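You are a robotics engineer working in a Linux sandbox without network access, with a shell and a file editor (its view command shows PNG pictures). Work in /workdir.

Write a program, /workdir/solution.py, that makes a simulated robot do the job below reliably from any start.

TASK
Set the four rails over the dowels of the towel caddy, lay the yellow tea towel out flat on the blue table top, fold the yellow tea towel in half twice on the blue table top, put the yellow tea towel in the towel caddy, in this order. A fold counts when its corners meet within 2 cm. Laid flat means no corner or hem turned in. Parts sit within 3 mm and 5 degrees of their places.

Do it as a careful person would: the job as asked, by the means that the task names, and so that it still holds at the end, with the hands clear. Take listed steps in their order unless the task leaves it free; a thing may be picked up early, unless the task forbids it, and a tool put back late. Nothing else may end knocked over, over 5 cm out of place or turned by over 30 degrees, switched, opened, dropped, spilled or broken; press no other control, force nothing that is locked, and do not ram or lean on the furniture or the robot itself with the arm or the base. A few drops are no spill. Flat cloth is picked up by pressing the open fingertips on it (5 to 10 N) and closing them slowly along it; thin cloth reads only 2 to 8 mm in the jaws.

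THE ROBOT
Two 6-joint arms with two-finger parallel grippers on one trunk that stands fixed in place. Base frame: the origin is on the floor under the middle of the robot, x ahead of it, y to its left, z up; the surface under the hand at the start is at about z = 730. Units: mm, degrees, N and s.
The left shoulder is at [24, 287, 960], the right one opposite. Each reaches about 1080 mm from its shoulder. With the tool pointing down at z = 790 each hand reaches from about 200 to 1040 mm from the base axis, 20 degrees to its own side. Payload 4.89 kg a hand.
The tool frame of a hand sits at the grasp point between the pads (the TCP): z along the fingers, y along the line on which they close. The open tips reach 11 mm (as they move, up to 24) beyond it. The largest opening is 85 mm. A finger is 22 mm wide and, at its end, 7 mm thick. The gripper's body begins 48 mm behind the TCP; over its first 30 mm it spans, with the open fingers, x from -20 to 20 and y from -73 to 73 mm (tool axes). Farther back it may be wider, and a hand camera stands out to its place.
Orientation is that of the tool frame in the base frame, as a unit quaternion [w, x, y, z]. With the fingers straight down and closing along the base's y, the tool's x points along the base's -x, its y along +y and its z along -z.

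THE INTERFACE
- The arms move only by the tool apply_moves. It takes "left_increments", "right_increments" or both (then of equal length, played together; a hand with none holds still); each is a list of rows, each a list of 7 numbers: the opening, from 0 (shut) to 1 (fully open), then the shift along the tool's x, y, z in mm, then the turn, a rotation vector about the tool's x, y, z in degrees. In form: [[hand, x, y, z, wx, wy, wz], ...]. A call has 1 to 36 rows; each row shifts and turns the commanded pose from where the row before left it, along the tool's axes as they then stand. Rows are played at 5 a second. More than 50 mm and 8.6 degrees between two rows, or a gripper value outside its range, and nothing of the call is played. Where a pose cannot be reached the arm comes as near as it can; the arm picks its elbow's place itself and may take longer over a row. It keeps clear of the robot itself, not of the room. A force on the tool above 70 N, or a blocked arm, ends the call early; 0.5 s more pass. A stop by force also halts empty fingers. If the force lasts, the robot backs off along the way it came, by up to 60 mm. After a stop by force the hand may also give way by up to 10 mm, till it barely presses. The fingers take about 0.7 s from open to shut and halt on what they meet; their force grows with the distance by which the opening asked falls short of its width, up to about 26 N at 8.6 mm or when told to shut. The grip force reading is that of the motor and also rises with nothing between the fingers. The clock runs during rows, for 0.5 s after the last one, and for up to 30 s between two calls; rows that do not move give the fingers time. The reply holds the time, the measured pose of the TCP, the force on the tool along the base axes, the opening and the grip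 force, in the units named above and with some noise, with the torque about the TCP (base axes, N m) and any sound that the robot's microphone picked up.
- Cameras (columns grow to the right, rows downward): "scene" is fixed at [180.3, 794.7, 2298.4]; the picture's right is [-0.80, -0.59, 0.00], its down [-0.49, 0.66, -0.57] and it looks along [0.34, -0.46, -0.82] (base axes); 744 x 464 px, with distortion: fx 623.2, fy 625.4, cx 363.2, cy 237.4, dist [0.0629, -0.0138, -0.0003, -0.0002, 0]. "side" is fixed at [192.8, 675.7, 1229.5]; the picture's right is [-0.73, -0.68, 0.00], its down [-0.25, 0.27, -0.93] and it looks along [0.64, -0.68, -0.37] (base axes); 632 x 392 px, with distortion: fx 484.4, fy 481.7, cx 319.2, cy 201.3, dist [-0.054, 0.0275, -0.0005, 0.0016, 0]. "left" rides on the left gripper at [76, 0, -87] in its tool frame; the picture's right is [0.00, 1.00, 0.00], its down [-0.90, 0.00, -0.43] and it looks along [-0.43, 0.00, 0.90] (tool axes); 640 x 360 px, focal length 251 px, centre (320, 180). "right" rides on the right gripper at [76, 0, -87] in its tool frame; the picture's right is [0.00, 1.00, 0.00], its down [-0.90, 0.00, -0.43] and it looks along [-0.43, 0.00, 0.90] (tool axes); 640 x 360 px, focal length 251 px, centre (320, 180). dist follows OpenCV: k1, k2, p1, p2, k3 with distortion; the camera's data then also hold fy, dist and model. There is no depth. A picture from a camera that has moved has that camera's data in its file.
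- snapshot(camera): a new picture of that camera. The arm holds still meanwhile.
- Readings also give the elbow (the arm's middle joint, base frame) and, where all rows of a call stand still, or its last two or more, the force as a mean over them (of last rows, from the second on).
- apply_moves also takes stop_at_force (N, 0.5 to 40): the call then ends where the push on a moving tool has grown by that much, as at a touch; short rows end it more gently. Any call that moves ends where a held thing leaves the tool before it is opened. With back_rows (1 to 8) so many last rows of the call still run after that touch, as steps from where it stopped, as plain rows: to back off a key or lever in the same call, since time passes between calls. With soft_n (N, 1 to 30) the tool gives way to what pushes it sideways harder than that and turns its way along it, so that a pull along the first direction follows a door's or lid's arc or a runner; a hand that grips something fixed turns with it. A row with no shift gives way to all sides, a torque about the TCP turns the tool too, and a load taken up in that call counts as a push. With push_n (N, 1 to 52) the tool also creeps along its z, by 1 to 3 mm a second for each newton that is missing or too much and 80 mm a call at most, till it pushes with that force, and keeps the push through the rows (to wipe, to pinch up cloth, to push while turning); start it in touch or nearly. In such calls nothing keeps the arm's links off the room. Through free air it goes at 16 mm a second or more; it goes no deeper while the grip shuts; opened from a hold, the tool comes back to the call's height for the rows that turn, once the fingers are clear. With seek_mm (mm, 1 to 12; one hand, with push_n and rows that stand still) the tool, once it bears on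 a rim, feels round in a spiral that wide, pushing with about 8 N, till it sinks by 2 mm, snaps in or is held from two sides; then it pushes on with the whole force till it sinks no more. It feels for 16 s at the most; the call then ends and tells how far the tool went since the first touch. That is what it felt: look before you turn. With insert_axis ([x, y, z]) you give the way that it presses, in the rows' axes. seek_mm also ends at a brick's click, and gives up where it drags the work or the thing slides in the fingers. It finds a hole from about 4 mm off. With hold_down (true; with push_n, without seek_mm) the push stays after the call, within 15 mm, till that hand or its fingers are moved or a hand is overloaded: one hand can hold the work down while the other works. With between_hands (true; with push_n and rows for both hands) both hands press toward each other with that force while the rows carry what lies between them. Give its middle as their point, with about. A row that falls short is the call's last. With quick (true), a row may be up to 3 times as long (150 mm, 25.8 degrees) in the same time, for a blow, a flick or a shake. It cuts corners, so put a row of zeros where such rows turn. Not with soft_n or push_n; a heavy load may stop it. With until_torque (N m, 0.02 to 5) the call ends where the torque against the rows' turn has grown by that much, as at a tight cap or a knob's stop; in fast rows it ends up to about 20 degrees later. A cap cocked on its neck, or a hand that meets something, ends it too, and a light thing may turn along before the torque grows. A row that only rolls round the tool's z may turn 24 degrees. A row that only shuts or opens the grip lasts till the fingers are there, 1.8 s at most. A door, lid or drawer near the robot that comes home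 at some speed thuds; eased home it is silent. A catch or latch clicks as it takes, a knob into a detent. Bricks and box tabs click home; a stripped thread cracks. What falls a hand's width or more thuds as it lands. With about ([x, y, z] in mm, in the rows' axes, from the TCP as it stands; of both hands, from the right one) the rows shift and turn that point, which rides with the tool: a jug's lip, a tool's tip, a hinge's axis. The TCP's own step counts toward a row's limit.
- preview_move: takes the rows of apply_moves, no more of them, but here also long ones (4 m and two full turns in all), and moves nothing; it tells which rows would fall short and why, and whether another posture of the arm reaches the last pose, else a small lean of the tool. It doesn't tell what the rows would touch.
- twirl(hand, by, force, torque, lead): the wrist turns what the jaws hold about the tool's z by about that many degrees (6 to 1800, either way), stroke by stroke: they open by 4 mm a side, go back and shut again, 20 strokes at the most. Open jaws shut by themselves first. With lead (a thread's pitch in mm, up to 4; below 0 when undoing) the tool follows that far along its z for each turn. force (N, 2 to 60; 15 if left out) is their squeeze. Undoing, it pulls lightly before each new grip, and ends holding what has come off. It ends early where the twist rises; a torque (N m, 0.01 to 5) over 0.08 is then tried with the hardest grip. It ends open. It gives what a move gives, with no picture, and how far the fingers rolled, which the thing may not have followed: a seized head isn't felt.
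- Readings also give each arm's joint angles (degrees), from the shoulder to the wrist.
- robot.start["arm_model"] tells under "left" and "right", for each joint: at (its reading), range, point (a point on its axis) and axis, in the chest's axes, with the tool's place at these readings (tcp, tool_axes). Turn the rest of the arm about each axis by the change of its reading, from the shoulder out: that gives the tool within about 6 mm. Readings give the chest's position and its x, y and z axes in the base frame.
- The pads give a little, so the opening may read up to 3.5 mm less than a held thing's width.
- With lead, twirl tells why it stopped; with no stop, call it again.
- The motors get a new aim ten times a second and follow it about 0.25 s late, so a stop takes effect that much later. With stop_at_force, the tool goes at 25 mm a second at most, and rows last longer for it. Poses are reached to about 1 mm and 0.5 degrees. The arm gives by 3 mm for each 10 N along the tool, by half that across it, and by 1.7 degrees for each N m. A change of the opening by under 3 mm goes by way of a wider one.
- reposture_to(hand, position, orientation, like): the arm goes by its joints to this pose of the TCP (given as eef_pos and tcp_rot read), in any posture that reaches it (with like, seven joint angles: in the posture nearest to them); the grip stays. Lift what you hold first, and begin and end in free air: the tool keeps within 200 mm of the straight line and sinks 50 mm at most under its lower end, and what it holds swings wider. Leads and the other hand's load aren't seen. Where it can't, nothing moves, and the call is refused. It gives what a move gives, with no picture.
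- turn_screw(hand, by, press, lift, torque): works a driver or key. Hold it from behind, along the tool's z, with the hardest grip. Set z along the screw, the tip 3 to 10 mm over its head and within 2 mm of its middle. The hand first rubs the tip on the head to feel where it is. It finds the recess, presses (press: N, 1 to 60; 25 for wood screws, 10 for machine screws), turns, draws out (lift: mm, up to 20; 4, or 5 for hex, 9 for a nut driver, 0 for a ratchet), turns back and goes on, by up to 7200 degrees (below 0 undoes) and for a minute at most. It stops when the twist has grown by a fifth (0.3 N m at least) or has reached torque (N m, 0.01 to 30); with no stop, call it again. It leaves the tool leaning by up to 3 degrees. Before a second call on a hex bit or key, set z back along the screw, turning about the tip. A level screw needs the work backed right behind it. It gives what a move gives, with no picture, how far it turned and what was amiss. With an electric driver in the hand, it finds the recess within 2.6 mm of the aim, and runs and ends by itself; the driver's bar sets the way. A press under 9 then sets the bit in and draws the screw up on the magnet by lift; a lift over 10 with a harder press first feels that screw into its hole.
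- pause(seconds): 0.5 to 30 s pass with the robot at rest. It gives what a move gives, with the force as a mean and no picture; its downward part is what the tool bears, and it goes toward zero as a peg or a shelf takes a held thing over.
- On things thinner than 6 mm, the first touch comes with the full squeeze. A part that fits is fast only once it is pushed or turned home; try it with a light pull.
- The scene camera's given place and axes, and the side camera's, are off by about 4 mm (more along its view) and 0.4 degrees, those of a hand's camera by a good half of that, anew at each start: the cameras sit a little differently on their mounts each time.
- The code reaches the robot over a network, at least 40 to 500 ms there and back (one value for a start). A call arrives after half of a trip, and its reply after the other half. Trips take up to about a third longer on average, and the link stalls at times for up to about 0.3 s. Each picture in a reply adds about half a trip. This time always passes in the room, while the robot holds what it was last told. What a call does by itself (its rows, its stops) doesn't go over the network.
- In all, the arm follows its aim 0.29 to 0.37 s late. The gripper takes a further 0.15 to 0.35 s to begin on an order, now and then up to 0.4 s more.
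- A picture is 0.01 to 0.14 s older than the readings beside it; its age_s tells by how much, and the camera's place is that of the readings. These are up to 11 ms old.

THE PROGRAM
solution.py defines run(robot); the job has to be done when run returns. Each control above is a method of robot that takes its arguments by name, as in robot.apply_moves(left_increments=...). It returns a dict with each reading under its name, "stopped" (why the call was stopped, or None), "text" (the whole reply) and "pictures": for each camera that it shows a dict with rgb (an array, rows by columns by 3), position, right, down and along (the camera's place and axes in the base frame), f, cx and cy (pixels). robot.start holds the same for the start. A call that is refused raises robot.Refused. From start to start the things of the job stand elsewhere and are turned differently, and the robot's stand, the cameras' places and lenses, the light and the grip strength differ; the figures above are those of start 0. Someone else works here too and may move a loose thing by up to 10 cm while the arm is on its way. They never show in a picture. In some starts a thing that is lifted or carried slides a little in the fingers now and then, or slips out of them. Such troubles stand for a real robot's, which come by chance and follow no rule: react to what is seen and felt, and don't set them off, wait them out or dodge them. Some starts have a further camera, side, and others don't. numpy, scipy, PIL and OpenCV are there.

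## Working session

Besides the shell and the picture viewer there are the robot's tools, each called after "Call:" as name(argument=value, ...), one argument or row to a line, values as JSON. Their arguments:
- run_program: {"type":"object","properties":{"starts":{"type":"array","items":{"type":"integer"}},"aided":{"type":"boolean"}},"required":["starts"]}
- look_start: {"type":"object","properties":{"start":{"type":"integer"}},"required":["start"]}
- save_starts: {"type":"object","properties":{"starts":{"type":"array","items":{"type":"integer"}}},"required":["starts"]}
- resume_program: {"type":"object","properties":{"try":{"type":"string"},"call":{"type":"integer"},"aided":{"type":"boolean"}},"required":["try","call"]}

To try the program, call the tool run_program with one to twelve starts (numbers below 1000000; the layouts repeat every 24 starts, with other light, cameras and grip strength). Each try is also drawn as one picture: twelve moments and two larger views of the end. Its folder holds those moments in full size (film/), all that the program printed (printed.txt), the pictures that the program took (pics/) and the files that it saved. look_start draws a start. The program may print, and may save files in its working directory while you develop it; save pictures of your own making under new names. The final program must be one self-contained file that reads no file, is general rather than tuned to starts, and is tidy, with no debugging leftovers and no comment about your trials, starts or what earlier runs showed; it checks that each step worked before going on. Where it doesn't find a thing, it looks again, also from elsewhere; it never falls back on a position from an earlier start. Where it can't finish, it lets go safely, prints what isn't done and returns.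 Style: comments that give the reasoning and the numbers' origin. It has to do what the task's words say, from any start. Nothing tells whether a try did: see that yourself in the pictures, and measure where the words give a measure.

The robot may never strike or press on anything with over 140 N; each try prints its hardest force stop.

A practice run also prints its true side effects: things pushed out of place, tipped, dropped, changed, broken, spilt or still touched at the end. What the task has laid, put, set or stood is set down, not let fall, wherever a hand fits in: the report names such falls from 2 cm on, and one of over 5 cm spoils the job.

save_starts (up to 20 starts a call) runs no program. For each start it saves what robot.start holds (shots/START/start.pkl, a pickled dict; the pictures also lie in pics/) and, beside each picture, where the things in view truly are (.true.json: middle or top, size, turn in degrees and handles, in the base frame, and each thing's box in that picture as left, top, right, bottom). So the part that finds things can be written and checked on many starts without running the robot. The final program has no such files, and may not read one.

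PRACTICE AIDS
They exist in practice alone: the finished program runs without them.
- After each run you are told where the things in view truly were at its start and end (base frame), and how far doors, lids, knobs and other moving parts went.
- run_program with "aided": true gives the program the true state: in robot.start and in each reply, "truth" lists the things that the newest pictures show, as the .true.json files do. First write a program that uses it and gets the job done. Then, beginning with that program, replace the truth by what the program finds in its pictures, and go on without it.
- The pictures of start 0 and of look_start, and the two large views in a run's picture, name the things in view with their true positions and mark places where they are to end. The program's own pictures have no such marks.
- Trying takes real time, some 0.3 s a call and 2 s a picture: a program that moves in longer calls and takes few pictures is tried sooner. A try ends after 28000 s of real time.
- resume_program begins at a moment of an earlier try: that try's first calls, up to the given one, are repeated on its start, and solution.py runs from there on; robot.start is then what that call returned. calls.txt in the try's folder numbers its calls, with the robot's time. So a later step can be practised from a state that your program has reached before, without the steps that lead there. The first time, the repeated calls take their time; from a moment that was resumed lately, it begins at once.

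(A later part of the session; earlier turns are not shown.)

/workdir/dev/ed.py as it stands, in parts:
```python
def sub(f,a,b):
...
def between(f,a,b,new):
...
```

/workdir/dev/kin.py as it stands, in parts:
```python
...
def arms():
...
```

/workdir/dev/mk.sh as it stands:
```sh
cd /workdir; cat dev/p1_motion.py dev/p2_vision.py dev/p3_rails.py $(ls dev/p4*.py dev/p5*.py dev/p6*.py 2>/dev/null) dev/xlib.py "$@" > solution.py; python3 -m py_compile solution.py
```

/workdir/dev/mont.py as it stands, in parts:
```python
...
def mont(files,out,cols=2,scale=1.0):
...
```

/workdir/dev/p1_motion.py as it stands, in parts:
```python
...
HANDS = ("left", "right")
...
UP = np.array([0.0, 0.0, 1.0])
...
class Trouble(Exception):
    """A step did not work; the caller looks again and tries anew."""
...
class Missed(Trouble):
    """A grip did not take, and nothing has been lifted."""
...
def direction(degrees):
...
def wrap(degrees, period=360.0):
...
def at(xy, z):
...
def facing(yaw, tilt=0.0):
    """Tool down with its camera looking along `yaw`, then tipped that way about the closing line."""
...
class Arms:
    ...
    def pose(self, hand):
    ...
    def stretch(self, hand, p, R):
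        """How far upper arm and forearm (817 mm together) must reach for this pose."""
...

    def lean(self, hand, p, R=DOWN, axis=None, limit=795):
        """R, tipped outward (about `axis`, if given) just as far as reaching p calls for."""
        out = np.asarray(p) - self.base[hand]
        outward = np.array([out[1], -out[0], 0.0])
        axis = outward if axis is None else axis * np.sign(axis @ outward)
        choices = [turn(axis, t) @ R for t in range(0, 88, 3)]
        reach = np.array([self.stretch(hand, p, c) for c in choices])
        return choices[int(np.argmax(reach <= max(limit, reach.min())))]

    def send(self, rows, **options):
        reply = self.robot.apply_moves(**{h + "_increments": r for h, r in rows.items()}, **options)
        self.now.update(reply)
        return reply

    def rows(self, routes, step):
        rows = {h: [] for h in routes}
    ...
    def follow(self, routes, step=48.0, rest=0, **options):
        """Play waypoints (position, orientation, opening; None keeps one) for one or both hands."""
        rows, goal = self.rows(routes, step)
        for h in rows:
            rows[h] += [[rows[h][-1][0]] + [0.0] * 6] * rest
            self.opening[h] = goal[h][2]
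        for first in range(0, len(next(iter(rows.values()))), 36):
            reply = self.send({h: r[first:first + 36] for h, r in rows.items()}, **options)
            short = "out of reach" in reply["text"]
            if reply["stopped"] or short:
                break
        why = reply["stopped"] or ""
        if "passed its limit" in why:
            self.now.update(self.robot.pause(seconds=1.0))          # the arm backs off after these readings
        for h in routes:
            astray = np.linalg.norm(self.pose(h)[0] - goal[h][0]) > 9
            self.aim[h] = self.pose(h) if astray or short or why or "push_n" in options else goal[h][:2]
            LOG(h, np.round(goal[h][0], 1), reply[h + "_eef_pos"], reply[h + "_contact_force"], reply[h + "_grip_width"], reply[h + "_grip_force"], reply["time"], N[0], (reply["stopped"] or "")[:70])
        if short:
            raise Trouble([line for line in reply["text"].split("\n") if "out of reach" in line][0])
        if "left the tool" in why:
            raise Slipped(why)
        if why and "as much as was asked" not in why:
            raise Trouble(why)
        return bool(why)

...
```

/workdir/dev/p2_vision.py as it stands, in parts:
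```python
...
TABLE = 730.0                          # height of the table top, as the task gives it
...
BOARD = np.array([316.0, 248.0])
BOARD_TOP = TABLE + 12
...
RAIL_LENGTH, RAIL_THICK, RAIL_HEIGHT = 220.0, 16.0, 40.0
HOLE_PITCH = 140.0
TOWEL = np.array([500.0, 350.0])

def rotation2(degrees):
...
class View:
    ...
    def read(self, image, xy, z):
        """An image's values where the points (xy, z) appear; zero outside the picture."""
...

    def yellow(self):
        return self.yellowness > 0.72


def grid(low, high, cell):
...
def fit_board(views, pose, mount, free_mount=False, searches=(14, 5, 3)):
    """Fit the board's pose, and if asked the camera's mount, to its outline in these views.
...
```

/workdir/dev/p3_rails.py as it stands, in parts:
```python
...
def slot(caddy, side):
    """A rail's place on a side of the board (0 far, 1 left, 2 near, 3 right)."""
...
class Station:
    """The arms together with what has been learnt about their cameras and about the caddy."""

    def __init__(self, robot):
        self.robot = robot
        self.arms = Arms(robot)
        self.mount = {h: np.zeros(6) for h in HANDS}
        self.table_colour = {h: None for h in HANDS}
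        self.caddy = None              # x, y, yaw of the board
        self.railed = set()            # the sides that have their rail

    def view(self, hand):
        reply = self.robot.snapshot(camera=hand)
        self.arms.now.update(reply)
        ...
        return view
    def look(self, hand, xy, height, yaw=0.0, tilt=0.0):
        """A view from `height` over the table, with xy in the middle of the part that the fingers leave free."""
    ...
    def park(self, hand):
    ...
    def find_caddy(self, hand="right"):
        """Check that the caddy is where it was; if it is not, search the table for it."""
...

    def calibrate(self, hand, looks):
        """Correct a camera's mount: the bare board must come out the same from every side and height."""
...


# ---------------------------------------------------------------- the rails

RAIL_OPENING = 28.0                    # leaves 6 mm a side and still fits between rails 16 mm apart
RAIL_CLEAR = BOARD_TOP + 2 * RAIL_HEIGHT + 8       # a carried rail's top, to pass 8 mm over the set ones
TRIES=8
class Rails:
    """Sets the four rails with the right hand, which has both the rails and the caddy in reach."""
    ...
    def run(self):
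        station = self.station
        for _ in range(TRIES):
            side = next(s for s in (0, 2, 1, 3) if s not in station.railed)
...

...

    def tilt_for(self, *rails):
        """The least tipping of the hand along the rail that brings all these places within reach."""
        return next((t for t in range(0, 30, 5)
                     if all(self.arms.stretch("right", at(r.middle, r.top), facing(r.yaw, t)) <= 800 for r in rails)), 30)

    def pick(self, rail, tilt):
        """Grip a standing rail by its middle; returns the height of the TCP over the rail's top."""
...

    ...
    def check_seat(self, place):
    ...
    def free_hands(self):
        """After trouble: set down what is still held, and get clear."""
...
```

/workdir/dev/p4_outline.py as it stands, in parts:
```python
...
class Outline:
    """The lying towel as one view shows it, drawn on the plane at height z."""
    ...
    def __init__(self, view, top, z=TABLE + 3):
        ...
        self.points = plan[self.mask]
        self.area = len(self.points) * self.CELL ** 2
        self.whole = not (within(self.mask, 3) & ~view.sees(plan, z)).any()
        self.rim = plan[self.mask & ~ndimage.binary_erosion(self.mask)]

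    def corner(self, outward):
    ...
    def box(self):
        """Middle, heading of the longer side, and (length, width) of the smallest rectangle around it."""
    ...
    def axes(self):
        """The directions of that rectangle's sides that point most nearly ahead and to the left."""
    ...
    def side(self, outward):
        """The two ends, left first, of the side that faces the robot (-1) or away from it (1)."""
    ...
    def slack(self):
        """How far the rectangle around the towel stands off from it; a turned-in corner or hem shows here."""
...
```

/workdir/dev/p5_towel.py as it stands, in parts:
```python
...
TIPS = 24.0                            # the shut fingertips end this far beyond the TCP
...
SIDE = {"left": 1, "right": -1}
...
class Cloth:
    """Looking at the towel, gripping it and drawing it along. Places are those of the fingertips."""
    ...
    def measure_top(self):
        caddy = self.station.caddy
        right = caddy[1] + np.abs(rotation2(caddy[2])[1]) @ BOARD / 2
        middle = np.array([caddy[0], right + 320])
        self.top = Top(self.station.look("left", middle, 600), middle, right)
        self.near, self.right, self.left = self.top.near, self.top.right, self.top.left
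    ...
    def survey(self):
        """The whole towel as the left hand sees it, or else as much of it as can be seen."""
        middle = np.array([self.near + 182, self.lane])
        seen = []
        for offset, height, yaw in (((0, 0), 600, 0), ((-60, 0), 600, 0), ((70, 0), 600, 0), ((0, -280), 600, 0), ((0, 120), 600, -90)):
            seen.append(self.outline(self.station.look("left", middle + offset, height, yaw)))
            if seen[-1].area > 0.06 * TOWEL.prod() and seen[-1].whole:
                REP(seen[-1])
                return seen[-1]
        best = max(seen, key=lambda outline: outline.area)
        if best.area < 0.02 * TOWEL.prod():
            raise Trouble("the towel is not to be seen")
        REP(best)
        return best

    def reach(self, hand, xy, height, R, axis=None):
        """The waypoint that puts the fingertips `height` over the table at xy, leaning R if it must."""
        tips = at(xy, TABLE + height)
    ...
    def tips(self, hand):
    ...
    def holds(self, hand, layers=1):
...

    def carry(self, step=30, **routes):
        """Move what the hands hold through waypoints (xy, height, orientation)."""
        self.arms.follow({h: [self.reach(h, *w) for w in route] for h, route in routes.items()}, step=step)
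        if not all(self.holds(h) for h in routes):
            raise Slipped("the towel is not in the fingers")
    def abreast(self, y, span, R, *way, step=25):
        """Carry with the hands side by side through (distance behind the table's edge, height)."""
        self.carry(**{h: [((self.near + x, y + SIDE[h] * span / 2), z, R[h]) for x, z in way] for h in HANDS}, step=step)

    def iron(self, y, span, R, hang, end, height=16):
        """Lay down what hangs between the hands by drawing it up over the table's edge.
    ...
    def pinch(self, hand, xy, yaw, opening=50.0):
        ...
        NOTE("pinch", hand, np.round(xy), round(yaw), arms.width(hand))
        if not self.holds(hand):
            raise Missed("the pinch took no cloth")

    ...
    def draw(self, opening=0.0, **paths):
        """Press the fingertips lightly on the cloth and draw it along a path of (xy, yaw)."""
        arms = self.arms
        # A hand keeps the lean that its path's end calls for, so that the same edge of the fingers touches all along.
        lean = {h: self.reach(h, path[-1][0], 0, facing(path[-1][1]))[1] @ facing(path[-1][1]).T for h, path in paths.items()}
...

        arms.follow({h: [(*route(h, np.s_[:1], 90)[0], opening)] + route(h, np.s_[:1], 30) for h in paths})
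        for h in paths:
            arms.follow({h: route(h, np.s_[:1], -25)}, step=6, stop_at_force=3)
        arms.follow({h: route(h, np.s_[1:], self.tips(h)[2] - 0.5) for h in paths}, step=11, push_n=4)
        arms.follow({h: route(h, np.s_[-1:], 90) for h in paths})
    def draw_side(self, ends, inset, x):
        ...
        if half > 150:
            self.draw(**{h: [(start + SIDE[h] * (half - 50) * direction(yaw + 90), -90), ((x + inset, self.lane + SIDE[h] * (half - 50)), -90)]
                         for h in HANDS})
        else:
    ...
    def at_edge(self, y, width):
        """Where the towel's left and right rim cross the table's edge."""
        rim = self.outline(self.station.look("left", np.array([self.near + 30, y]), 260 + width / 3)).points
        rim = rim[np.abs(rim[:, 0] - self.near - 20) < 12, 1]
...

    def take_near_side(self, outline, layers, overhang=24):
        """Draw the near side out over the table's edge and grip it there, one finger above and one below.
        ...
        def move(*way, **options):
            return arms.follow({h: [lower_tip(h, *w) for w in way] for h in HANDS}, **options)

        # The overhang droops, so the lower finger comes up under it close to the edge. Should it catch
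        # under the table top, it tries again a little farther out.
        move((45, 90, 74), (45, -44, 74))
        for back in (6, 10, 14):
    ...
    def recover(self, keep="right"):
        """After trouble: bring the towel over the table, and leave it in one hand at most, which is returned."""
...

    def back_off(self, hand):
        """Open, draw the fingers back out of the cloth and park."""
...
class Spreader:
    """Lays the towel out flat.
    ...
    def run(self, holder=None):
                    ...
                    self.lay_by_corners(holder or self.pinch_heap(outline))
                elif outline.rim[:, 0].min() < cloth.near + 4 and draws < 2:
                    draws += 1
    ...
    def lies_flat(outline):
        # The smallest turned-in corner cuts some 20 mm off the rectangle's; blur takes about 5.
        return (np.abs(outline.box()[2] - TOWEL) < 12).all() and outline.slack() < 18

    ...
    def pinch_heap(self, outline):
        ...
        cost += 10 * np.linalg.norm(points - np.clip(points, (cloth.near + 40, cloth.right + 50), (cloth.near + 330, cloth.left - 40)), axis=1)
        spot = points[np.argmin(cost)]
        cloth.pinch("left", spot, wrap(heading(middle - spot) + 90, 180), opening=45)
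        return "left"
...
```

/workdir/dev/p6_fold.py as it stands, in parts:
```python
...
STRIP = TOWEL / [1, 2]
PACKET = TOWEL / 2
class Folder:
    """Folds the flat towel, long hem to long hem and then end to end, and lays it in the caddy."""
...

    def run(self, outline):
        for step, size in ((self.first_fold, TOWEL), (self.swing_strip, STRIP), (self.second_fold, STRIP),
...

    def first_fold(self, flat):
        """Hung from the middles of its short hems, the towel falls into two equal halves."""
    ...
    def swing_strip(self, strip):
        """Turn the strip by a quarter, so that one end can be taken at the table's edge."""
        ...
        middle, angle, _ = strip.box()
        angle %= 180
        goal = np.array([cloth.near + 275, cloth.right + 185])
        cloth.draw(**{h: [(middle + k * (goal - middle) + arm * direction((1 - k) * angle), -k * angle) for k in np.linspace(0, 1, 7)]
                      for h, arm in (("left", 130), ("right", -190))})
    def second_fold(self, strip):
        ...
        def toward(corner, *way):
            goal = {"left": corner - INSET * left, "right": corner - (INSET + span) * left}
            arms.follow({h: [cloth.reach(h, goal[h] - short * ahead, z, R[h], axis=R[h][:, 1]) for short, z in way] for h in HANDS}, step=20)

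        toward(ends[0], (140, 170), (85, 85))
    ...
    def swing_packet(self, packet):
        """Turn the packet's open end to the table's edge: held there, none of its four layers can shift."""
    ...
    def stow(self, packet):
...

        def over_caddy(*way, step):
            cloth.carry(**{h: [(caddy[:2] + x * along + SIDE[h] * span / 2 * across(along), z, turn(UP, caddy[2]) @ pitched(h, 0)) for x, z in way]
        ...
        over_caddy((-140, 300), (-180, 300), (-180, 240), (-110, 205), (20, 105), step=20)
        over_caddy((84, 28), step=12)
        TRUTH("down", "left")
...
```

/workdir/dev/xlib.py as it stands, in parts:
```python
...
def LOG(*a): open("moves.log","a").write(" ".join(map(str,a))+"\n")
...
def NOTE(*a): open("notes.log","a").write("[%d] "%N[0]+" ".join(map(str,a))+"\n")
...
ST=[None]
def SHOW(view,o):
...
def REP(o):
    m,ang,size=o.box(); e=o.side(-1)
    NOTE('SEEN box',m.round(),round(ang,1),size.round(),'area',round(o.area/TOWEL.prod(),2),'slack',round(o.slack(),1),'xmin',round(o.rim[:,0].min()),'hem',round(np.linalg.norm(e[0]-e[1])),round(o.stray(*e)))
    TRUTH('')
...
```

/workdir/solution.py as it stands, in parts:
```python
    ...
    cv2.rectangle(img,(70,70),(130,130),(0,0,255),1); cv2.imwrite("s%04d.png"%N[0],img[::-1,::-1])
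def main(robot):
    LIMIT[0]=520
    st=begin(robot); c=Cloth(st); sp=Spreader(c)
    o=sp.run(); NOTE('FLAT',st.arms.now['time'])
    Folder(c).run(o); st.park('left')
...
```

```bash
cd /workdir; grep -A9 "STEP second_fold" runs/044_start14/notes.log runs/043_start4/notes.log runs/043_start0/notes.log -h | cut -c1-150; awk '$0 ~ / 15[1-8] /' runs/044_start14/moves.log | cut -c1-120; python3 - <<'E'
import sys; sys.path.insert(0,'dev')
from mont import mont
import cv2
ims=[cv2.imread('runs/044_start14/o%04d.png'%n)[80:430,150:550] for n in (148,154,156)]+[cv2.imread('runs/044_start14/o0191.png')[120:420,480:780]]
mont(ims,'/tmp/m.jpg',4,1)
E
```

```text
[142] STEP second_fold
[148] ends {'left': 307, 'right': 127}
[148] TRUE edge [[1029,359,733],[561,300,707],[570,300,700],[1034,360,731]] 0.5 739.0 [5, 472, 11, 469]
[152] overhang 2 6 [3.2, 2.4] [array([-0.1, -1.1,  0.4]), array([ 0.4, -0.3, -0.6])]
[154] far [[851.0, 348.0], [869.0, 175.0]]
[154] TRUE arc2 [[848,347,733],[616,288,999],[614,280,997],[853,348,731]] 0.27 999.0 [5, 358, 8, 364]
[156] far [851. 349.]
[156] TRUE arc2 [[848,347,733],[769,321,845],[768,313,843],[853,348,731]] 0.26 845.0 [5, 140, 8, 145]
[162] SEEN box [739. 250.] 4.3 [253. 188.] area 0.26 slack 10.4 xmin 607 hem 173 2
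[162] TRUE  [[848,347,733],[854,338,733],[851,335,741],[853,349,731]] 0.26 752.0 [6, 11, 9, 17]
--
[194] STEP second_fold
[199] TRUE edge [[564,264,722],[1052,256,736],[1058,254,731],[566,263,721]] 0.52 738.0 [2, 488, 8, 492]
[203] overhang 2 [2.9, 2.8] [array([ 1.1, -0.4,  3.1]), array([2.4, 0.6, 8.3])]
[205] far [[873.0, 257.0], [880.0, 86.0]]
[205] TRUE arc2 [[615,261,987],[867,260,736],[873,259,731],[614,260,983]] 0.28 988.0 [4, 356, 8, 361]
[207] far [873. 258.]
[207] TRUE arc2 [[787,243,830],[867,261,736],[873,259,731],[786,242,827]] 0.27 834.0 [3, 125, 8, 131]
[213] SEEN box [756. 172.] 180.0 [242. 194.] area 0.26 slack 13.8 xmin 636 hem 174 3
[213] TRUE  [[874,250,735],[871,262,736],[876,260,731],[869,248,737]] 0.27 754.0 [6, 12, 7, 15]
[213] STEP swing_packet
--
[224] STEP second_fold
[229] TRUE edge [[1057,271,732],[563,269,729],[576,263,716],[1059,268,731]] 0.51 737.0 [4, 494, 19, 483]
[233] overhang 2 [3.6, 3.4] [array([ 1. , -0.3,  2. ]), array([1.9, 0. , 7.1])]
[235] far [[869.0, 275.0], [875.0, 105.0]]
[235] TRUE arc2 [[870,275,732],[618,264,988],[617,262,982],[872,272,731]] 0.27 988.0 [4, 359, 6, 358]
[237] far [870. 275.]
[237] TRUE arc2 [[870,275,732],[784,268,832],[783,267,826],[872,272,731]] 0.26 832.0 [4, 132, 6, 130]
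[243] SEEN box [755. 186.] 2.6 [249. 185.] area 0.25 slack 13.2 xmin 627 hem 176 2
[243] TRUE  [[871,276,732],[869,274,734],[846,274,739],[874,273,731]] 0.26 748.0 [4, 3, 24, 29]
[243] STEP swing_packet
left [590.7 293.6 774. ] [590.6, 293.4, 772.3] [-0.3, 0.3, -0.2] 74.0 0.0 377.0 151 
right [590.7 140.9 774. ] [584.2, 141.9, 776.8] [-0.8, 0.2, -0.6] 74.3 0.0 377.0 151 
left [559.8 296.7 751.7] [558.9, 296.6, 750.7] [-0.1, -1.1, 0.4] 3.2 6.3 379.7 152 
right [559.8 137.8 751.7] [552.3, 139.2, 756.2] [0.4, -0.3, -0.6] 2.4 28.1 379.7 152 
left [614.3 296.7 992.8] [615.8, 297.9, 991.4] [0.6, 0.0, -0.1] 3.2 5.8 383.6 153 
right [614.3 137.8 992.8] [607.7, 137.5, 997.1] [0.2, -0.2, 0.5] 2.4 27.6 383.6 153 
left [767.8 328.4 837.8] [767.3, 330.5, 836.5] [-0.4, 0.4, -0.1] 3.2 6.3 387.6 155 
right [784.3 170.4 837.8] [779.8, 171.1, 842.9] [0.7, 0.6, 0.1] 2.4 28.0 387.6 155 
left [816.5 335.  766.8] [815.9, 335.7, 766.9] [0.2, 0.5, 0.6] 3.2 7.0 389.9 157 
right [834.  167.5 761. ] [826.3, 168.2, 767.2] [-0.5, -0.4, 3.4] 2.4 27.7 389.9 157 
left [846.4 338.1 876.8] [845.8, 338.9, 877.3] [-0.5, 0.6, -0.2] 19.0 0.0 392.8 158 
right [854.1 169.8 875.6] [855.4, 169.9, 874.9] [-0.4, 1.1, -0.2] 19.7 0.1 392.8 158 
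```

View /tmp/m.jpg

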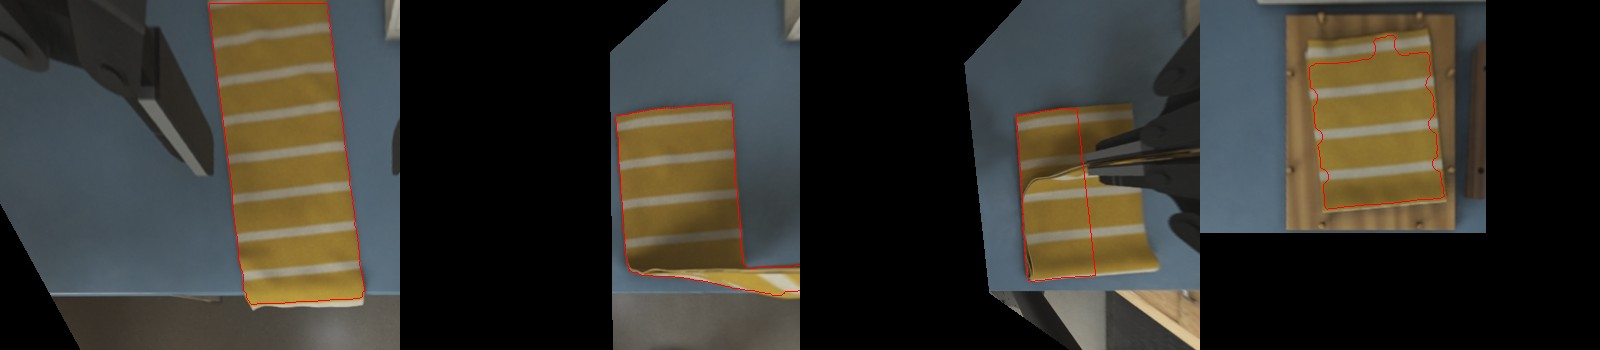

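```bash
cd /workdir; cat > /tmp/bl.py <<'E'
import glob,re,cv2,numpy as np,itertools,sys
sys.path.insert(0,'dev')
from mont import mont
ims=[]
for d in sorted(glob.glob('runs/04[34]_*')):
    L=open(d+'/notes.log').read().split('\n')
    for i,l in enumerate(L):
        m=re.match(r'\[(\d+)\] SEEN box \[.*?\] (\S+) \[(\d+)\. +(\d+)\.\] area (\S+) slack (\S+) xmin (\d+)',l)
        if not m or float(m[5])<0.96 or int(m[7])<588: continue
        im=cv2.imread(d+'/o%04d.png'%int(m[1]))
        rim=np.argwhere((im==(0,0,255)).all(-1))*1.5
        ang=cv2.minAreaRect(rim.astype(np.float32))[2]; a0=np.array([np.cos(np.radians(ang)),np.sin(np.radians(ang))]); b0=np.array([-a0[1],a0[0]])
        w=[]
        for a,b in itertools.product((a0,-a0),(b0,-b0)):
            u,v=rim@a,rim@b; t=np.argmax(u+v); near=(u>u[t]-70)&(v>v[t]-70)
            w.append((u[near].max()+v[near].max()-u[t]-v[t])/2**.5)
        print(d[5:],m[1],m[3],m[4],'slack',m[6],'blunt %.1f'%max(w),L[i+1].split(']]')[-1],re.findall(r',(\d+)\]',L[i+1]))
        if float(m[6])>13:
            im=im[80:410,110:610].copy(); cv2.putText(im,'%s %s s%s b%.1f'%(d[5:],m[1],m[6],max(w)),(5,15),0,.5,(0,255,0)); ims.append(im)
mont(ims[:12],'/tmp/m.jpg',4,0.8)
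E
python3 /tmp/bl.py
```

```text
043_start0 200 489 356 slack 11.7 blunt 8.1  0.98 745.0 [341, 485, 353, 484] ['731', '733', '736', '731']
043_start1 109 494 363 slack 18.0 blunt 8.3  0.99 745.0 [357, 496, 355, 470] ['731', '735', '731', '732']
043_start1 135 485 359 slack 9.3 blunt 6.0  0.98 743.0 [355, 482, 357, 480] ['731', '731', '731', '731']
043_start1 169 495 363 slack 21.8 blunt 10.6  0.98 748.0 [357, 498, 357, 469] ['731', '731', '731', '732']
043_start2 98 494 364 slack 18.6 blunt 8.7  0.98 747.0 [357, 466, 354, 497] ['734', '735', '731', '732']
043_start2 132 494 359 slack 19.8 blunt 9.9  1.0 739.0 [348, 493, 353, 482] ['731', '734', '731', '731']
043_start2 166 494 363 slack 19.1 blunt 9.4  0.99 748.0 [355, 469, 355, 497] ['734', '734', '731', '732']
043_start4 110 495 361 slack 17.5 blunt 7.6  1.0 739.0 [354, 478, 352, 494] ['731', '733', '731', '731']
043_start4 144 495 360 slack 17.4 blunt 7.9  0.99 743.0 [357, 495, 352, 482] ['731', '731', '731', '731']
043_start4 170 495 358 slack 10.8 blunt 7.4  1.0 737.0 [354, 484, 352, 496] ['731', '734', '731', '731']
043_start6 156 498 358 slack 21.8 blunt 9.5  1.0 742.0 [357, 474, 354, 496] ['731', '731', '731', '735']
043_start6 190 497 362 slack 15.8 blunt 8.9  0.99 743.0 [357, 492, 352, 486] ['731', '743', '731', '731']
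043_start6 224 498 362 slack 12.9 blunt 6.5  1.0 738.0 [356, 483, 356, 498] ['731', '731', '731', '733']
044_start0 124 501 364 slack 17.0 blunt 14.0  1.0 740.0 [353, 486, 354, 488] ['731', '731', '731', '731']
044_start0 189 501 364 slack 11.7 blunt 7.4  1.0 739.0 [355, 486, 356, 494] ['731', '731', '731', '731']
044_start1 115 502 363 slack 15.7 blunt 9.8  0.99 738.0 [357, 489, 352, 493] ['731', '732', '731', '733']
044_start1 152 500 362 slack 10.3 blunt 5.1  0.99 739.0 [352, 487, 354, 498] ['731', '739', '731', '731']
044_start1 189 502 363 slack 10.7 blunt 6.6  1.0 736.0 [357, 495, 354, 490] ['731', '731', '731', '733']
044_start11 153 500 362 slack 11.1 blunt 9.6  0.99 735.0 [356, 491, 352, 492] ['734', '731', '731', '732']
044_start14 117 500 361 slack 10.9 blunt 7.5  1.0 737.0 [354, 489, 356, 493] ['731', '737', '731', '731']
044_start15 117 498 363 slack 11.2 blunt 5.7  0.99 736.0 [351, 492, 356, 492] ['731', '731', '731', '731']
044_start15 145 500 363 slack 7.6 blunt 5.8  1.0 736.0 [355, 496, 356, 490] ['731', '731', '733', '732']
044_start15 173 501 363 slack 8.7 blunt 7.6  1.0 736.0 [353, 492, 357, 496] ['731', '731', '731', '731']
044_start2 128 504 365 slack 19.8 blunt 9.5  0.99 739.0 [358, 494, 346, 492] ['731', '731', '735', '732']
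044_start6 111 498 363 slack 12.3 blunt 7.5  0.99 736.0 [354, 490, 353, 489] ['731', '731', '731', '731']
044_start6 139 498 361 slack 7.5 blunt 7.4  1.0 736.0 [354, 491, 357, 496] ['732', '731', '731', '731']
```

View /tmp/m.jpg

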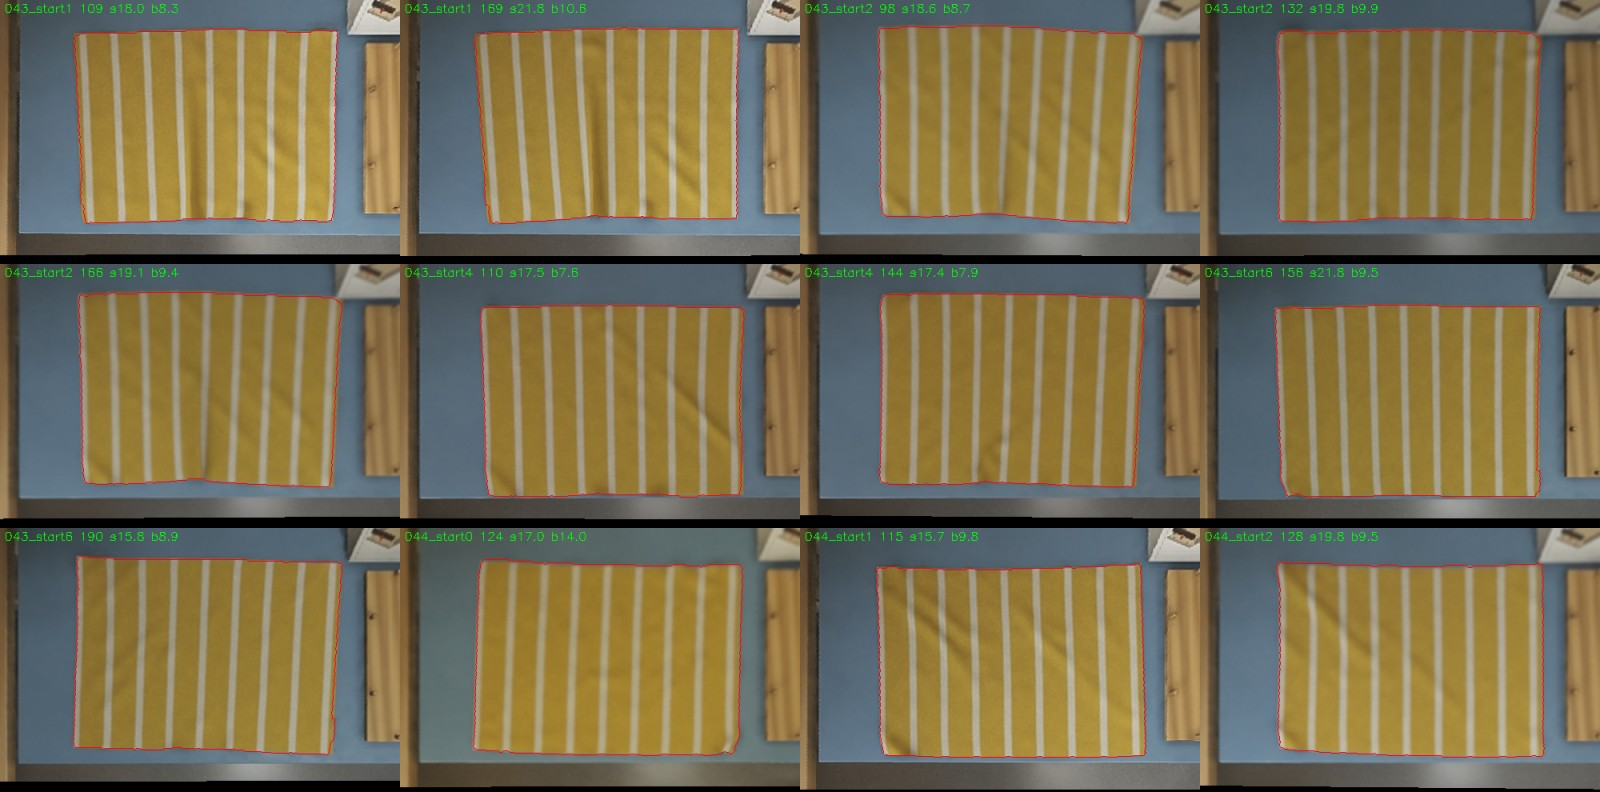

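```bash
cd /workdir; cp dev/p[1-6]*.py dev/old/ ; cat dev/ed.py; python3 - <<'E'
import sys; sys.path.insert(0,'dev')
from ed import sub, between
f='dev/p1_motion.py'
sub(f,'''        reply = self.robot.apply_moves(**{h + "_increments": r for h, r in rows.items()}, **options)
''','''        try:
            reply = self.robot.apply_moves(**{h + "_increments": r for h, r in rows.items()}, **options)
        except self.robot.Refused as refused:
            raise Trouble(str(refused)) from refused
''')
sub(f,'''            self.aim[h] = self.pose(h) if astray or short or why or "push_n" in options else goal[h][:2]
            LOG(h, np.round(goal[h][0], 1),''','''            self.aim[h] = self.pose(h) if astray or short or why or "push_n" in options else goal[h][:2]
            if rest:                                                # settled: take up what the long moves have missed
                self.aim[h] = self.pose(h)[0], self.aim[h][1]
            LOG(h, "%.1f" % np.degrees(Rotation.from_matrix(goal[h][1].T @ self.pose(h)[1]).magnitude()), np.round(goal[h][0], 1),''')
sub(f,'''    def lean(self, hand''','''    def tilt_for(self, hand, *poses):
        """The least tipping about the closing line that brings all these (position, yaw) within reach."""
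        return next((t for t in range(0, 30, 5) if all(self.stretch(hand, p, facing(yaw, t)) <= 800 for p, yaw in poses)), 30)

    def lean(self, hand''')
f='dev/p2_vision.py'
sub(f,'TOWEL = np.array([500.0, 350.0])','TOWEL = np.array([496.0, 356.0])')
sub(f,'''
    def yellow(self):
        return self.yellowness > 0.72
''','')
f='dev/p3_rails.py'
between(f,'''    def tilt_for(self, *rails):''','''    def pick(self, rail, tilt):''','''    def tilt_for(self, *rails):
        return self.arms.tilt_for("right", *[(at(r.middle, r.top), r.yaw) for r in rails])

''')
f='dev/p4_outline.py'
open(f,'a').write('''
    def bluntness(self):
        """How much the worst corner lacks of a right angle's tip, judged by the 70 mm of hem on either side."""
        ahead, left = self.axes()
        lacks = []
        for a, b in itertools.product((ahead, -ahead), (left, -left)):
            out = self.rim @ np.array([a, b]).T
            tip = out[np.argmax(out.sum(1))]
            lacks.append((out[(out > tip - 70).all(1)].max(0) - tip).sum() / np.sqrt(2))
        return max(lacks)
''')
E
grep -n "def between" -A6 dev/ed.py; grep -n "tilt_for" -A2 dev/p3_rails.py | head -20
```

```text
def sub(f,a,b):
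    f='/workdir/dev/'+f; s=open(f).read(); assert s.count(a)==1,(f,a,s.count(a)); open(f,'w').write(s.replace(a,b))
def between(f,a,b,new):
    f='/workdir/dev/'+f; s=open(f).read(); i=s.index(a); j=s.index(b,i) if b else len(s); open(f,'w').write(s[:i]+new+s[j:])
3:def between(f,a,b,new):
4-    f='/workdir/dev/'+f; s=open(f).read(); i=s.index(a); j=s.index(b,i) if b else len(s); open(f,'w').write(s[:i]+new+s[j:])
155:    def tilt_for(self, *rails):
156-        """The least tipping of the hand along the rail that brings all these places within reach."""
157-        return next((t for t in range(0, 30, 5)
--
194:        tilt = self.tilt_for(rail, place)
195-        over = self.pick(rail, tilt)
196-        R = facing(place.yaw, tilt)
--
292:            self.pick_lying(pose, next(self.shifts), self.tilt_for(Rail(pose[:2], pose[2], TABLE + 30)))
293-            return self.put_on_board("right", caddy[:2], arms.width("right") + 14)
294-        self.pick_lying(pose, 45)Traceback (most recent call last):
  File "<stdin>", line 4, in <module>
  File "/workdir/dev/ed.py", line 2, in sub
    f='/workdir/dev/'+f; s=open(f).read(); assert s.count(a)==1,(f,a,s.count(a)); open(f,'w').write(s.replace(a,b))
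                           ~~~~^^^
FileNotFoundError: [Errno 2] No such file or directory: '/workdir/dev/dev/p1_motion.py'
```

```bash
cd /workdir; python3 - <<'E'
import sys; sys.path.insert(0,'dev')
from ed import sub, between
f='p1_motion.py'
sub(f,'''        reply = self.robot.apply_moves(**{h + "_increments": r for h, r in rows.items()}, **options)
''','''        try:
            reply = self.robot.apply_moves(**{h + "_increments": r for h, r in rows.items()}, **options)
        except self.robot.Refused as refused:
            raise Trouble(str(refused)) from refused
''')
sub(f,'''            self.aim[h] = self.pose(h) if astray or short or why or "push_n" in options else goal[h][:2]
            LOG(h, np.round(goal[h][0], 1),''','''            self.aim[h] = self.pose(h) if astray or short or why or "push_n" in options else goal[h][:2]
            if rest:                                                # settled: take up what the long moves have missed
                self.aim[h] = self.pose(h)[0], self.aim[h][1]
            LOG(h, "%.1f" % np.degrees(Rotation.from_matrix(goal[h][1].T @ self.pose(h)[1]).magnitude()), np.round(goal[h][0], 1),''')
sub(f,'''    def lean(self, hand''','''    def tilt_for(self, hand, *poses):
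        """The least tipping about the closing line that brings all these (position, yaw) within reach."""
        return next((t for t in range(0, 30, 5) if all(self.stretch(hand, p, facing(yaw, t)) <= 800 for p, yaw in poses)), 30)

    def lean(self, hand''')
f='p2_vision.py'
sub(f,'TOWEL = np.array([500.0, 350.0])','TOWEL = np.array([496.0, 356.0])')
sub(f,'''
    def yellow(self):
        return self.yellowness > 0.72
''','')
f='p3_rails.py'
between(f,'''    def tilt_for(self, *rails):''','''    def pick(self, rail, tilt):''','''    def tilt_for(self, *rails):
        return self.arms.tilt_for("right", *[(at(r.middle, r.top), r.yaw) for r in rails])

''')
between(f,'''    def calibrate(self, hand, looks):''','''

# ---------------------------------------------------------------- the rails''','''    def calibrate(self, hand):
        """Correct a camera's mount: the bare board must come out the same from every side and height."""
        for _ in range(3):
            self.park("left")
            self.find_caddy()
            if hand == "left":
                self.park("right")
            views = [self.look(hand, self.caddy[:2] + offset, height, yaw) for offset, height, yaw in self.LOOKS[hand]]
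            pose, mount, support, share = fit_board(views, self.caddy, self.mount[hand], free_mount=True)
            NOTE("CAL", hand, pose.round(2), mount.round(2), support, round(share, 2))
            if support.min() >= 50 and share >= 0.85:
                self.caddy, self.mount[hand] = pose, mount
                return
        print("The %s camera's views of the caddy disagree; its given place is used as it is." % hand)
''')
sub(f,'''cameras and about the caddy."""

''','''cameras and about the caddy."""

    # Offset from the caddy, height and heading of the views that calibrate each camera.
    LOOKS = {"left": [((0, 0), 450, 0), ((0, 0), 370, -90), ((-70, 50), 240, 0), ((0, 20), 400, 70), ((0, 150), 400, 0)],
             "right": [((0, 0), 450, 0), ((0, 0), 370, -90), ((-70, 0), 230, 0), ((0, 0), 370, 90), ((0, 0), 420, 160),
                       ((0, -150), 400, 0)]}

''')
sub(f,'TRIES=8\n','')
sub(f,'range(TRIES)','range(16)')
f='p4_outline.py'
open('dev/'+f,'a').write('''
    def bluntness(self):
        """How much the worst corner lacks of a right angle's tip, judged by the 70 mm of hem on either side."""
        ahead, left = self.axes()
        lacks = []
        for a, b in itertools.product((ahead, -ahead), (left, -left)):
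            out = self.rim @ np.array([a, b]).T
            tip = out[np.argmax(out.sum(1))]
            lacks.append((out[(out > tip - 70).all(1)].max(0) - tip).sum() / np.sqrt(2))
        return max(lacks)
''')
sub(f,'''        self.area = len(self.points) * self.CELL ** 2
''','''        self.area = len(self.points) * self.CELL ** 2
        if self.area < 0.02 * TOWEL.prod():
            raise Trouble("the towel is not to be seen")
''')
f='p5_towel.py'
between(f,'''        seen = []
        for offset''','''    def reach(self''','''        seen = []
        for offset, height, yaw in (((0, 0), 600, 0), ((-60, 0), 600, 0), ((70, 0), 600, 0), ((0, -280), 600, 0), ((0, 120), 600, -90)):
            view = self.station.look("left", middle + offset, height, yaw)
            with contextlib.suppress(Trouble):
                seen.append(self.outline(view))
                if seen[-1].area > 0.06 * TOWEL.prod() and seen[-1].whole:
                    REP(seen[-1])
                    return seen[-1]
        if not seen:
            raise Trouble("the towel is not to be seen")
        REP(max(seen, key=lambda outline: outline.area))
        return max(seen, key=lambda outline: outline.area)

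''')
sub(f,'''        if not self.holds(hand):
            raise Missed("the pinch took no cloth")''','''        if not self.holds(hand):
            raise Missed("the pinch took no cloth")''')
between(f,'''        # A hand keeps the lean that''','''        arms.follow({h: [(*route''','''        # Only the pads grip the cloth, so a hand that must lean does so about its closing line, and all the way.
        tilt = {h: arms.tilt_for(h, *[(at(xy, TABLE + TIPS), yaw) for xy, yaw in path]) for h, path in paths.items()}

        def route(hand, steps, height):
            return [self.reach(hand, xy, height, facing(yaw, tilt[hand]), facing(yaw)[:, 1]) for xy, yaw in paths[hand][steps]]

''')
sub(f,'self.tips(h)[2] - 0.5) for h in paths}, step=11, push_n=4)','self.tips(h)[2] - 1) for h in paths}, step=12, push_n=6)')
sub(f,'''            self.draw(**{h: [(start + SIDE[h] * (half - 50) * direction(yaw + 90), -90), ((x + inset, self.lane + SIDE[h] * (half - 50)), -90)]
                         for h in HANDS})''','''            self.draw(**{h: [(start + SIDE[h] * (half - 50) * direction(yaw + 90), 0), ((x + inset, self.lane + SIDE[h] * (half - 50)), 0)]
                         for h in HANDS})''')
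between(f,'''        rim = self.outline(self.station.look("left", np.array([self.near + 30''','''    def take_near_side''','''        points = self.outline(self.station.look("left", np.array([self.near + 30, y]), 260 + width / 3)).points
        bands = [points[np.abs(points[:, 0] - self.near - x) < 12, 1] for x in (20, 90)]
        if min(len(band) for band in bands) < 500 or abs(np.ptp(bands[0]) - width) > 45:
            raise Missed("the towel does not lie at the table's edge")
        # The part that hangs over is not seen well, so the rims are carried on from farther in.
        first, second = (np.percentile(band, (99.7, 0.3)) for band in bands)
        return dict(zip(HANDS, first + np.clip((first - second) / 2, -7, 7)))

''')
sub(f,'move((45, 90, 74), (45, -44, 74))','move((45, 90, 74), (45, -44, 74), rest=1)')
sub(f,'''    def back_off(self, hand):''','''    def put_down(self):
        """Leave the towel on the table, however it lies."""
        holder = self.recover()
        if holder:
            with contextlib.suppress(Trouble):
                self.carry(**{holder: [((self.near + 200, self.lane - 40), 40, self.arms.aim[holder][1])]})
            self.back_off(holder)

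    def back_off(self, hand):''')
sub(f,'and draws < 2','and draws < 3')
sub(f,'''        # The smallest turned-in corner cuts some 20 mm off the rectangle's; blur takes about 5.
        return (np.abs(outline.box()[2] - TOWEL) < 12).all() and outline.slack() < 18''','''        # The cloth bends in steps of some 30 mm, so a turned-in hem takes that much off its size and a
        # turned-in corner 20 mm off the tip. Blur adds 5 mm to the size and rounds a tip by up to 10.
        return (np.abs(outline.box()[2] - TOWEL - 5) < 13).all() and outline.slack() < 22 and outline.bluntness() < 15''')
sub(f,'''        spot = points[np.argmin(cost)]
''','''        caddy = self.station.caddy
        cost += 1e4 * (np.abs((np.abs((points - caddy[:2]) @ rotation2(caddy[2])) - BOARD / 2 + RAIL_THICK / 2).max(1)) < 60)      # keep off the rails
        spot = points[np.argmin(cost)]
''')
sub(f,'''    def carry(self, step=30, **routes):
        """Move what the hands hold through waypoints (xy, height, orientation)."""
        self.arms.follow({h: [self.reach(h, *w) for w in route] for h, route in routes.items()}, step=step)
''','''    def carry(self, step=30, guarded=False, **routes):
        """Move what the hands hold through waypoints (xy, height, orientation)."""
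        options = {"stop_at_force": 12} if guarded else {}
        if self.arms.follow({h: [self.reach(h, *w) for w in route] for h, route in routes.items()}, step=step, **options):
            raise Trouble("the hands met something")
''')
f='p6_fold.py'
between(f,'''    def run(self, outline):''','''    def first_fold''','''    def fold(self, flat):
        """Both folds; returns the outline of the packet."""
        self.attempt(self.first_fold, flat, TOWEL)
        strip = self.measure(STRIP)
        for _ in range(3):
            if abs(wrap(strip.box()[1], 180)) > 12:
                self.swing_strip(strip)
                strip = self.measure(STRIP)
        self.attempt(self.second_fold, strip, STRIP)
        return self.measure(PACKET)

    def put_away(self, packet):
        self.swing_packet(packet)
        self.station.park("left")
        self.station.find_caddy()
        self.attempt(self.stow, self.measure(PACKET), PACKET)
        self.station.park("left")
        caddy = self.station.caddy
        stowed = Outline(self.station.look("right", caddy[:2] + [60, 0], 450), self.cloth.top, BOARD_TOP + 8)
        beyond = (np.abs((stowed.rim - caddy[:2]) @ rotation2(caddy[2])) - BOARD / 2 + RAIL_THICK).max()
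        SHOW(self.station.view("right"), stowed); REP(stowed); NOTE("STOWED", round(beyond, 1))
        if beyond > 8 or stowed.area < 0.65 * PACKET.prod():
            raise Trouble("the towel does not lie folded inside the caddy")

    def attempt(self, step, outline, size):
        """A missed grip leaves the towel as it was, so the step is tried again after a new look."""
        for _ in range(3):
            try:
                NOTE("STEP", step.__name__)
                return step(outline)
            except Missed as missed:
                print("folding:", missed); NOTE("MISSED", missed)
                self.cloth.recover()
                outline = self.measure(size)
        raise Trouble("the towel cannot be gripped")

    def measure(self, size):
        """The towel's outline, if it has this size; corners that miss each other make it larger."""
        self.station.park("right")
        outline = self.cloth.survey()
        if np.abs(outline.box()[2] - size).max() > 19:
            raise Trouble("the towel's corners do not meet")
        return outline

''')
sub(f,'        angle %= 180\n','        angle = wrap(angle - 45, 180) + 45\n')
sub(f,'direction((1 - k) * angle), -k * angle)','direction((1 - k) * angle), 0)')
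sub(f,'''        def over_caddy(*way, step):''','''        def over_caddy(*way, **options):''')
sub(f,'''for h in HANDS}, step=step)

        over_caddy''','''for h in HANDS}, **options)

        over_caddy''')
sub(f,'over_caddy((84, 28), step=12)','over_caddy((84, 28), step=5, guarded=True)')
sub(f,'''for short, z in way] for h in HANDS}, step=20)''','''for short, z in way] for h in HANDS},
                        step=20, rest=1)''')
open('dev/p7_job.py','w').write('''

# ---------------------------------------------------------------- the job

STEPS = ("setting the four rails", "laying the towel out flat", "folding it twice", "putting it in the caddy")


class Job:
    def __init__(self, robot):
        self.station = Station(robot)
        self.rails = Rails(self.station)
        self.cloth = None
        self.open_steps = STEPS

    def work(self):
        for hand in HANDS:
            self.station.calibrate(hand)
        self.rails.run()
        self.open_steps = STEPS[1:]
        NOTE("RAILS", self.station.arms.now["time"])
        self.work_towel()
        self.open_steps = STEPS[:1]
        self.station.find_caddy()
        for side in range(4):
            self.rails.check_seat(slot(self.station.caddy, side))

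    def work_towel(self):
        """A fold that has gone wrong cannot be mended, so the towel is then spread and folded anew."""
        holder = None
        for _ in range(5):
            if holder is None:
                with contextlib.suppress(Trouble):                  # the towel may be lying over the caddy
                    self.station.find_caddy()
                self.station.park("right")
                self.cloth = Cloth(self.station)
            flat = Spreader(self.cloth).run(holder)
            NOTE("FLAT", self.station.arms.now["time"])
            folder = Folder(self.cloth)
            try:
                self.open_steps = STEPS[2:]
                packet = folder.fold(flat)
                self.open_steps = STEPS[3:]
                return folder.put_away(packet)
            except Trouble as trouble:
                print("folding:", trouble); NOTE("TROUBLE", str(trouble)[:110])
                holder = self.cloth.recover()
                self.open_steps = STEPS[1:]
        raise Trouble("the folds do not come out right")

    def run(self):
        try:
            self.work()
            print("The rails are set, and the towel lies folded in the caddy."); NOTE("DONE", self.station.arms.now["time"])
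        except Trouble as trouble:
            print("Not done: %s (%s)." % (", ".join(self.open_steps), trouble)); NOTE("GAVE UP", trouble)
            with contextlib.suppress(Trouble):
                self.cloth.put_down() if self.cloth else self.rails.free_hands()
        for hand in HANDS:
            with contextlib.suppress(Trouble):
                self.station.park(hand)


def run(robot):
    Job(robot).run()
''')
open('dev/ex24.py','w').write('''def main(robot):
    LIMIT[0]=1000
    j=Job(robot); ST[0]=j.station; j.run()
''')
sub('xlib.py',"round(o.slack(),1),","round(o.slack(),1),'bl',round(o.bluntness(),1),")
E
sed -i 's#dev/p6\*.py#dev/p6*.py dev/p7*.py#' dev/mk.sh; sh dev/mk.sh dev/ex24.py; python3 -m pyflakes solution.py 2>&1 | head
```

```text
python3.13: No module named pyflakes
```

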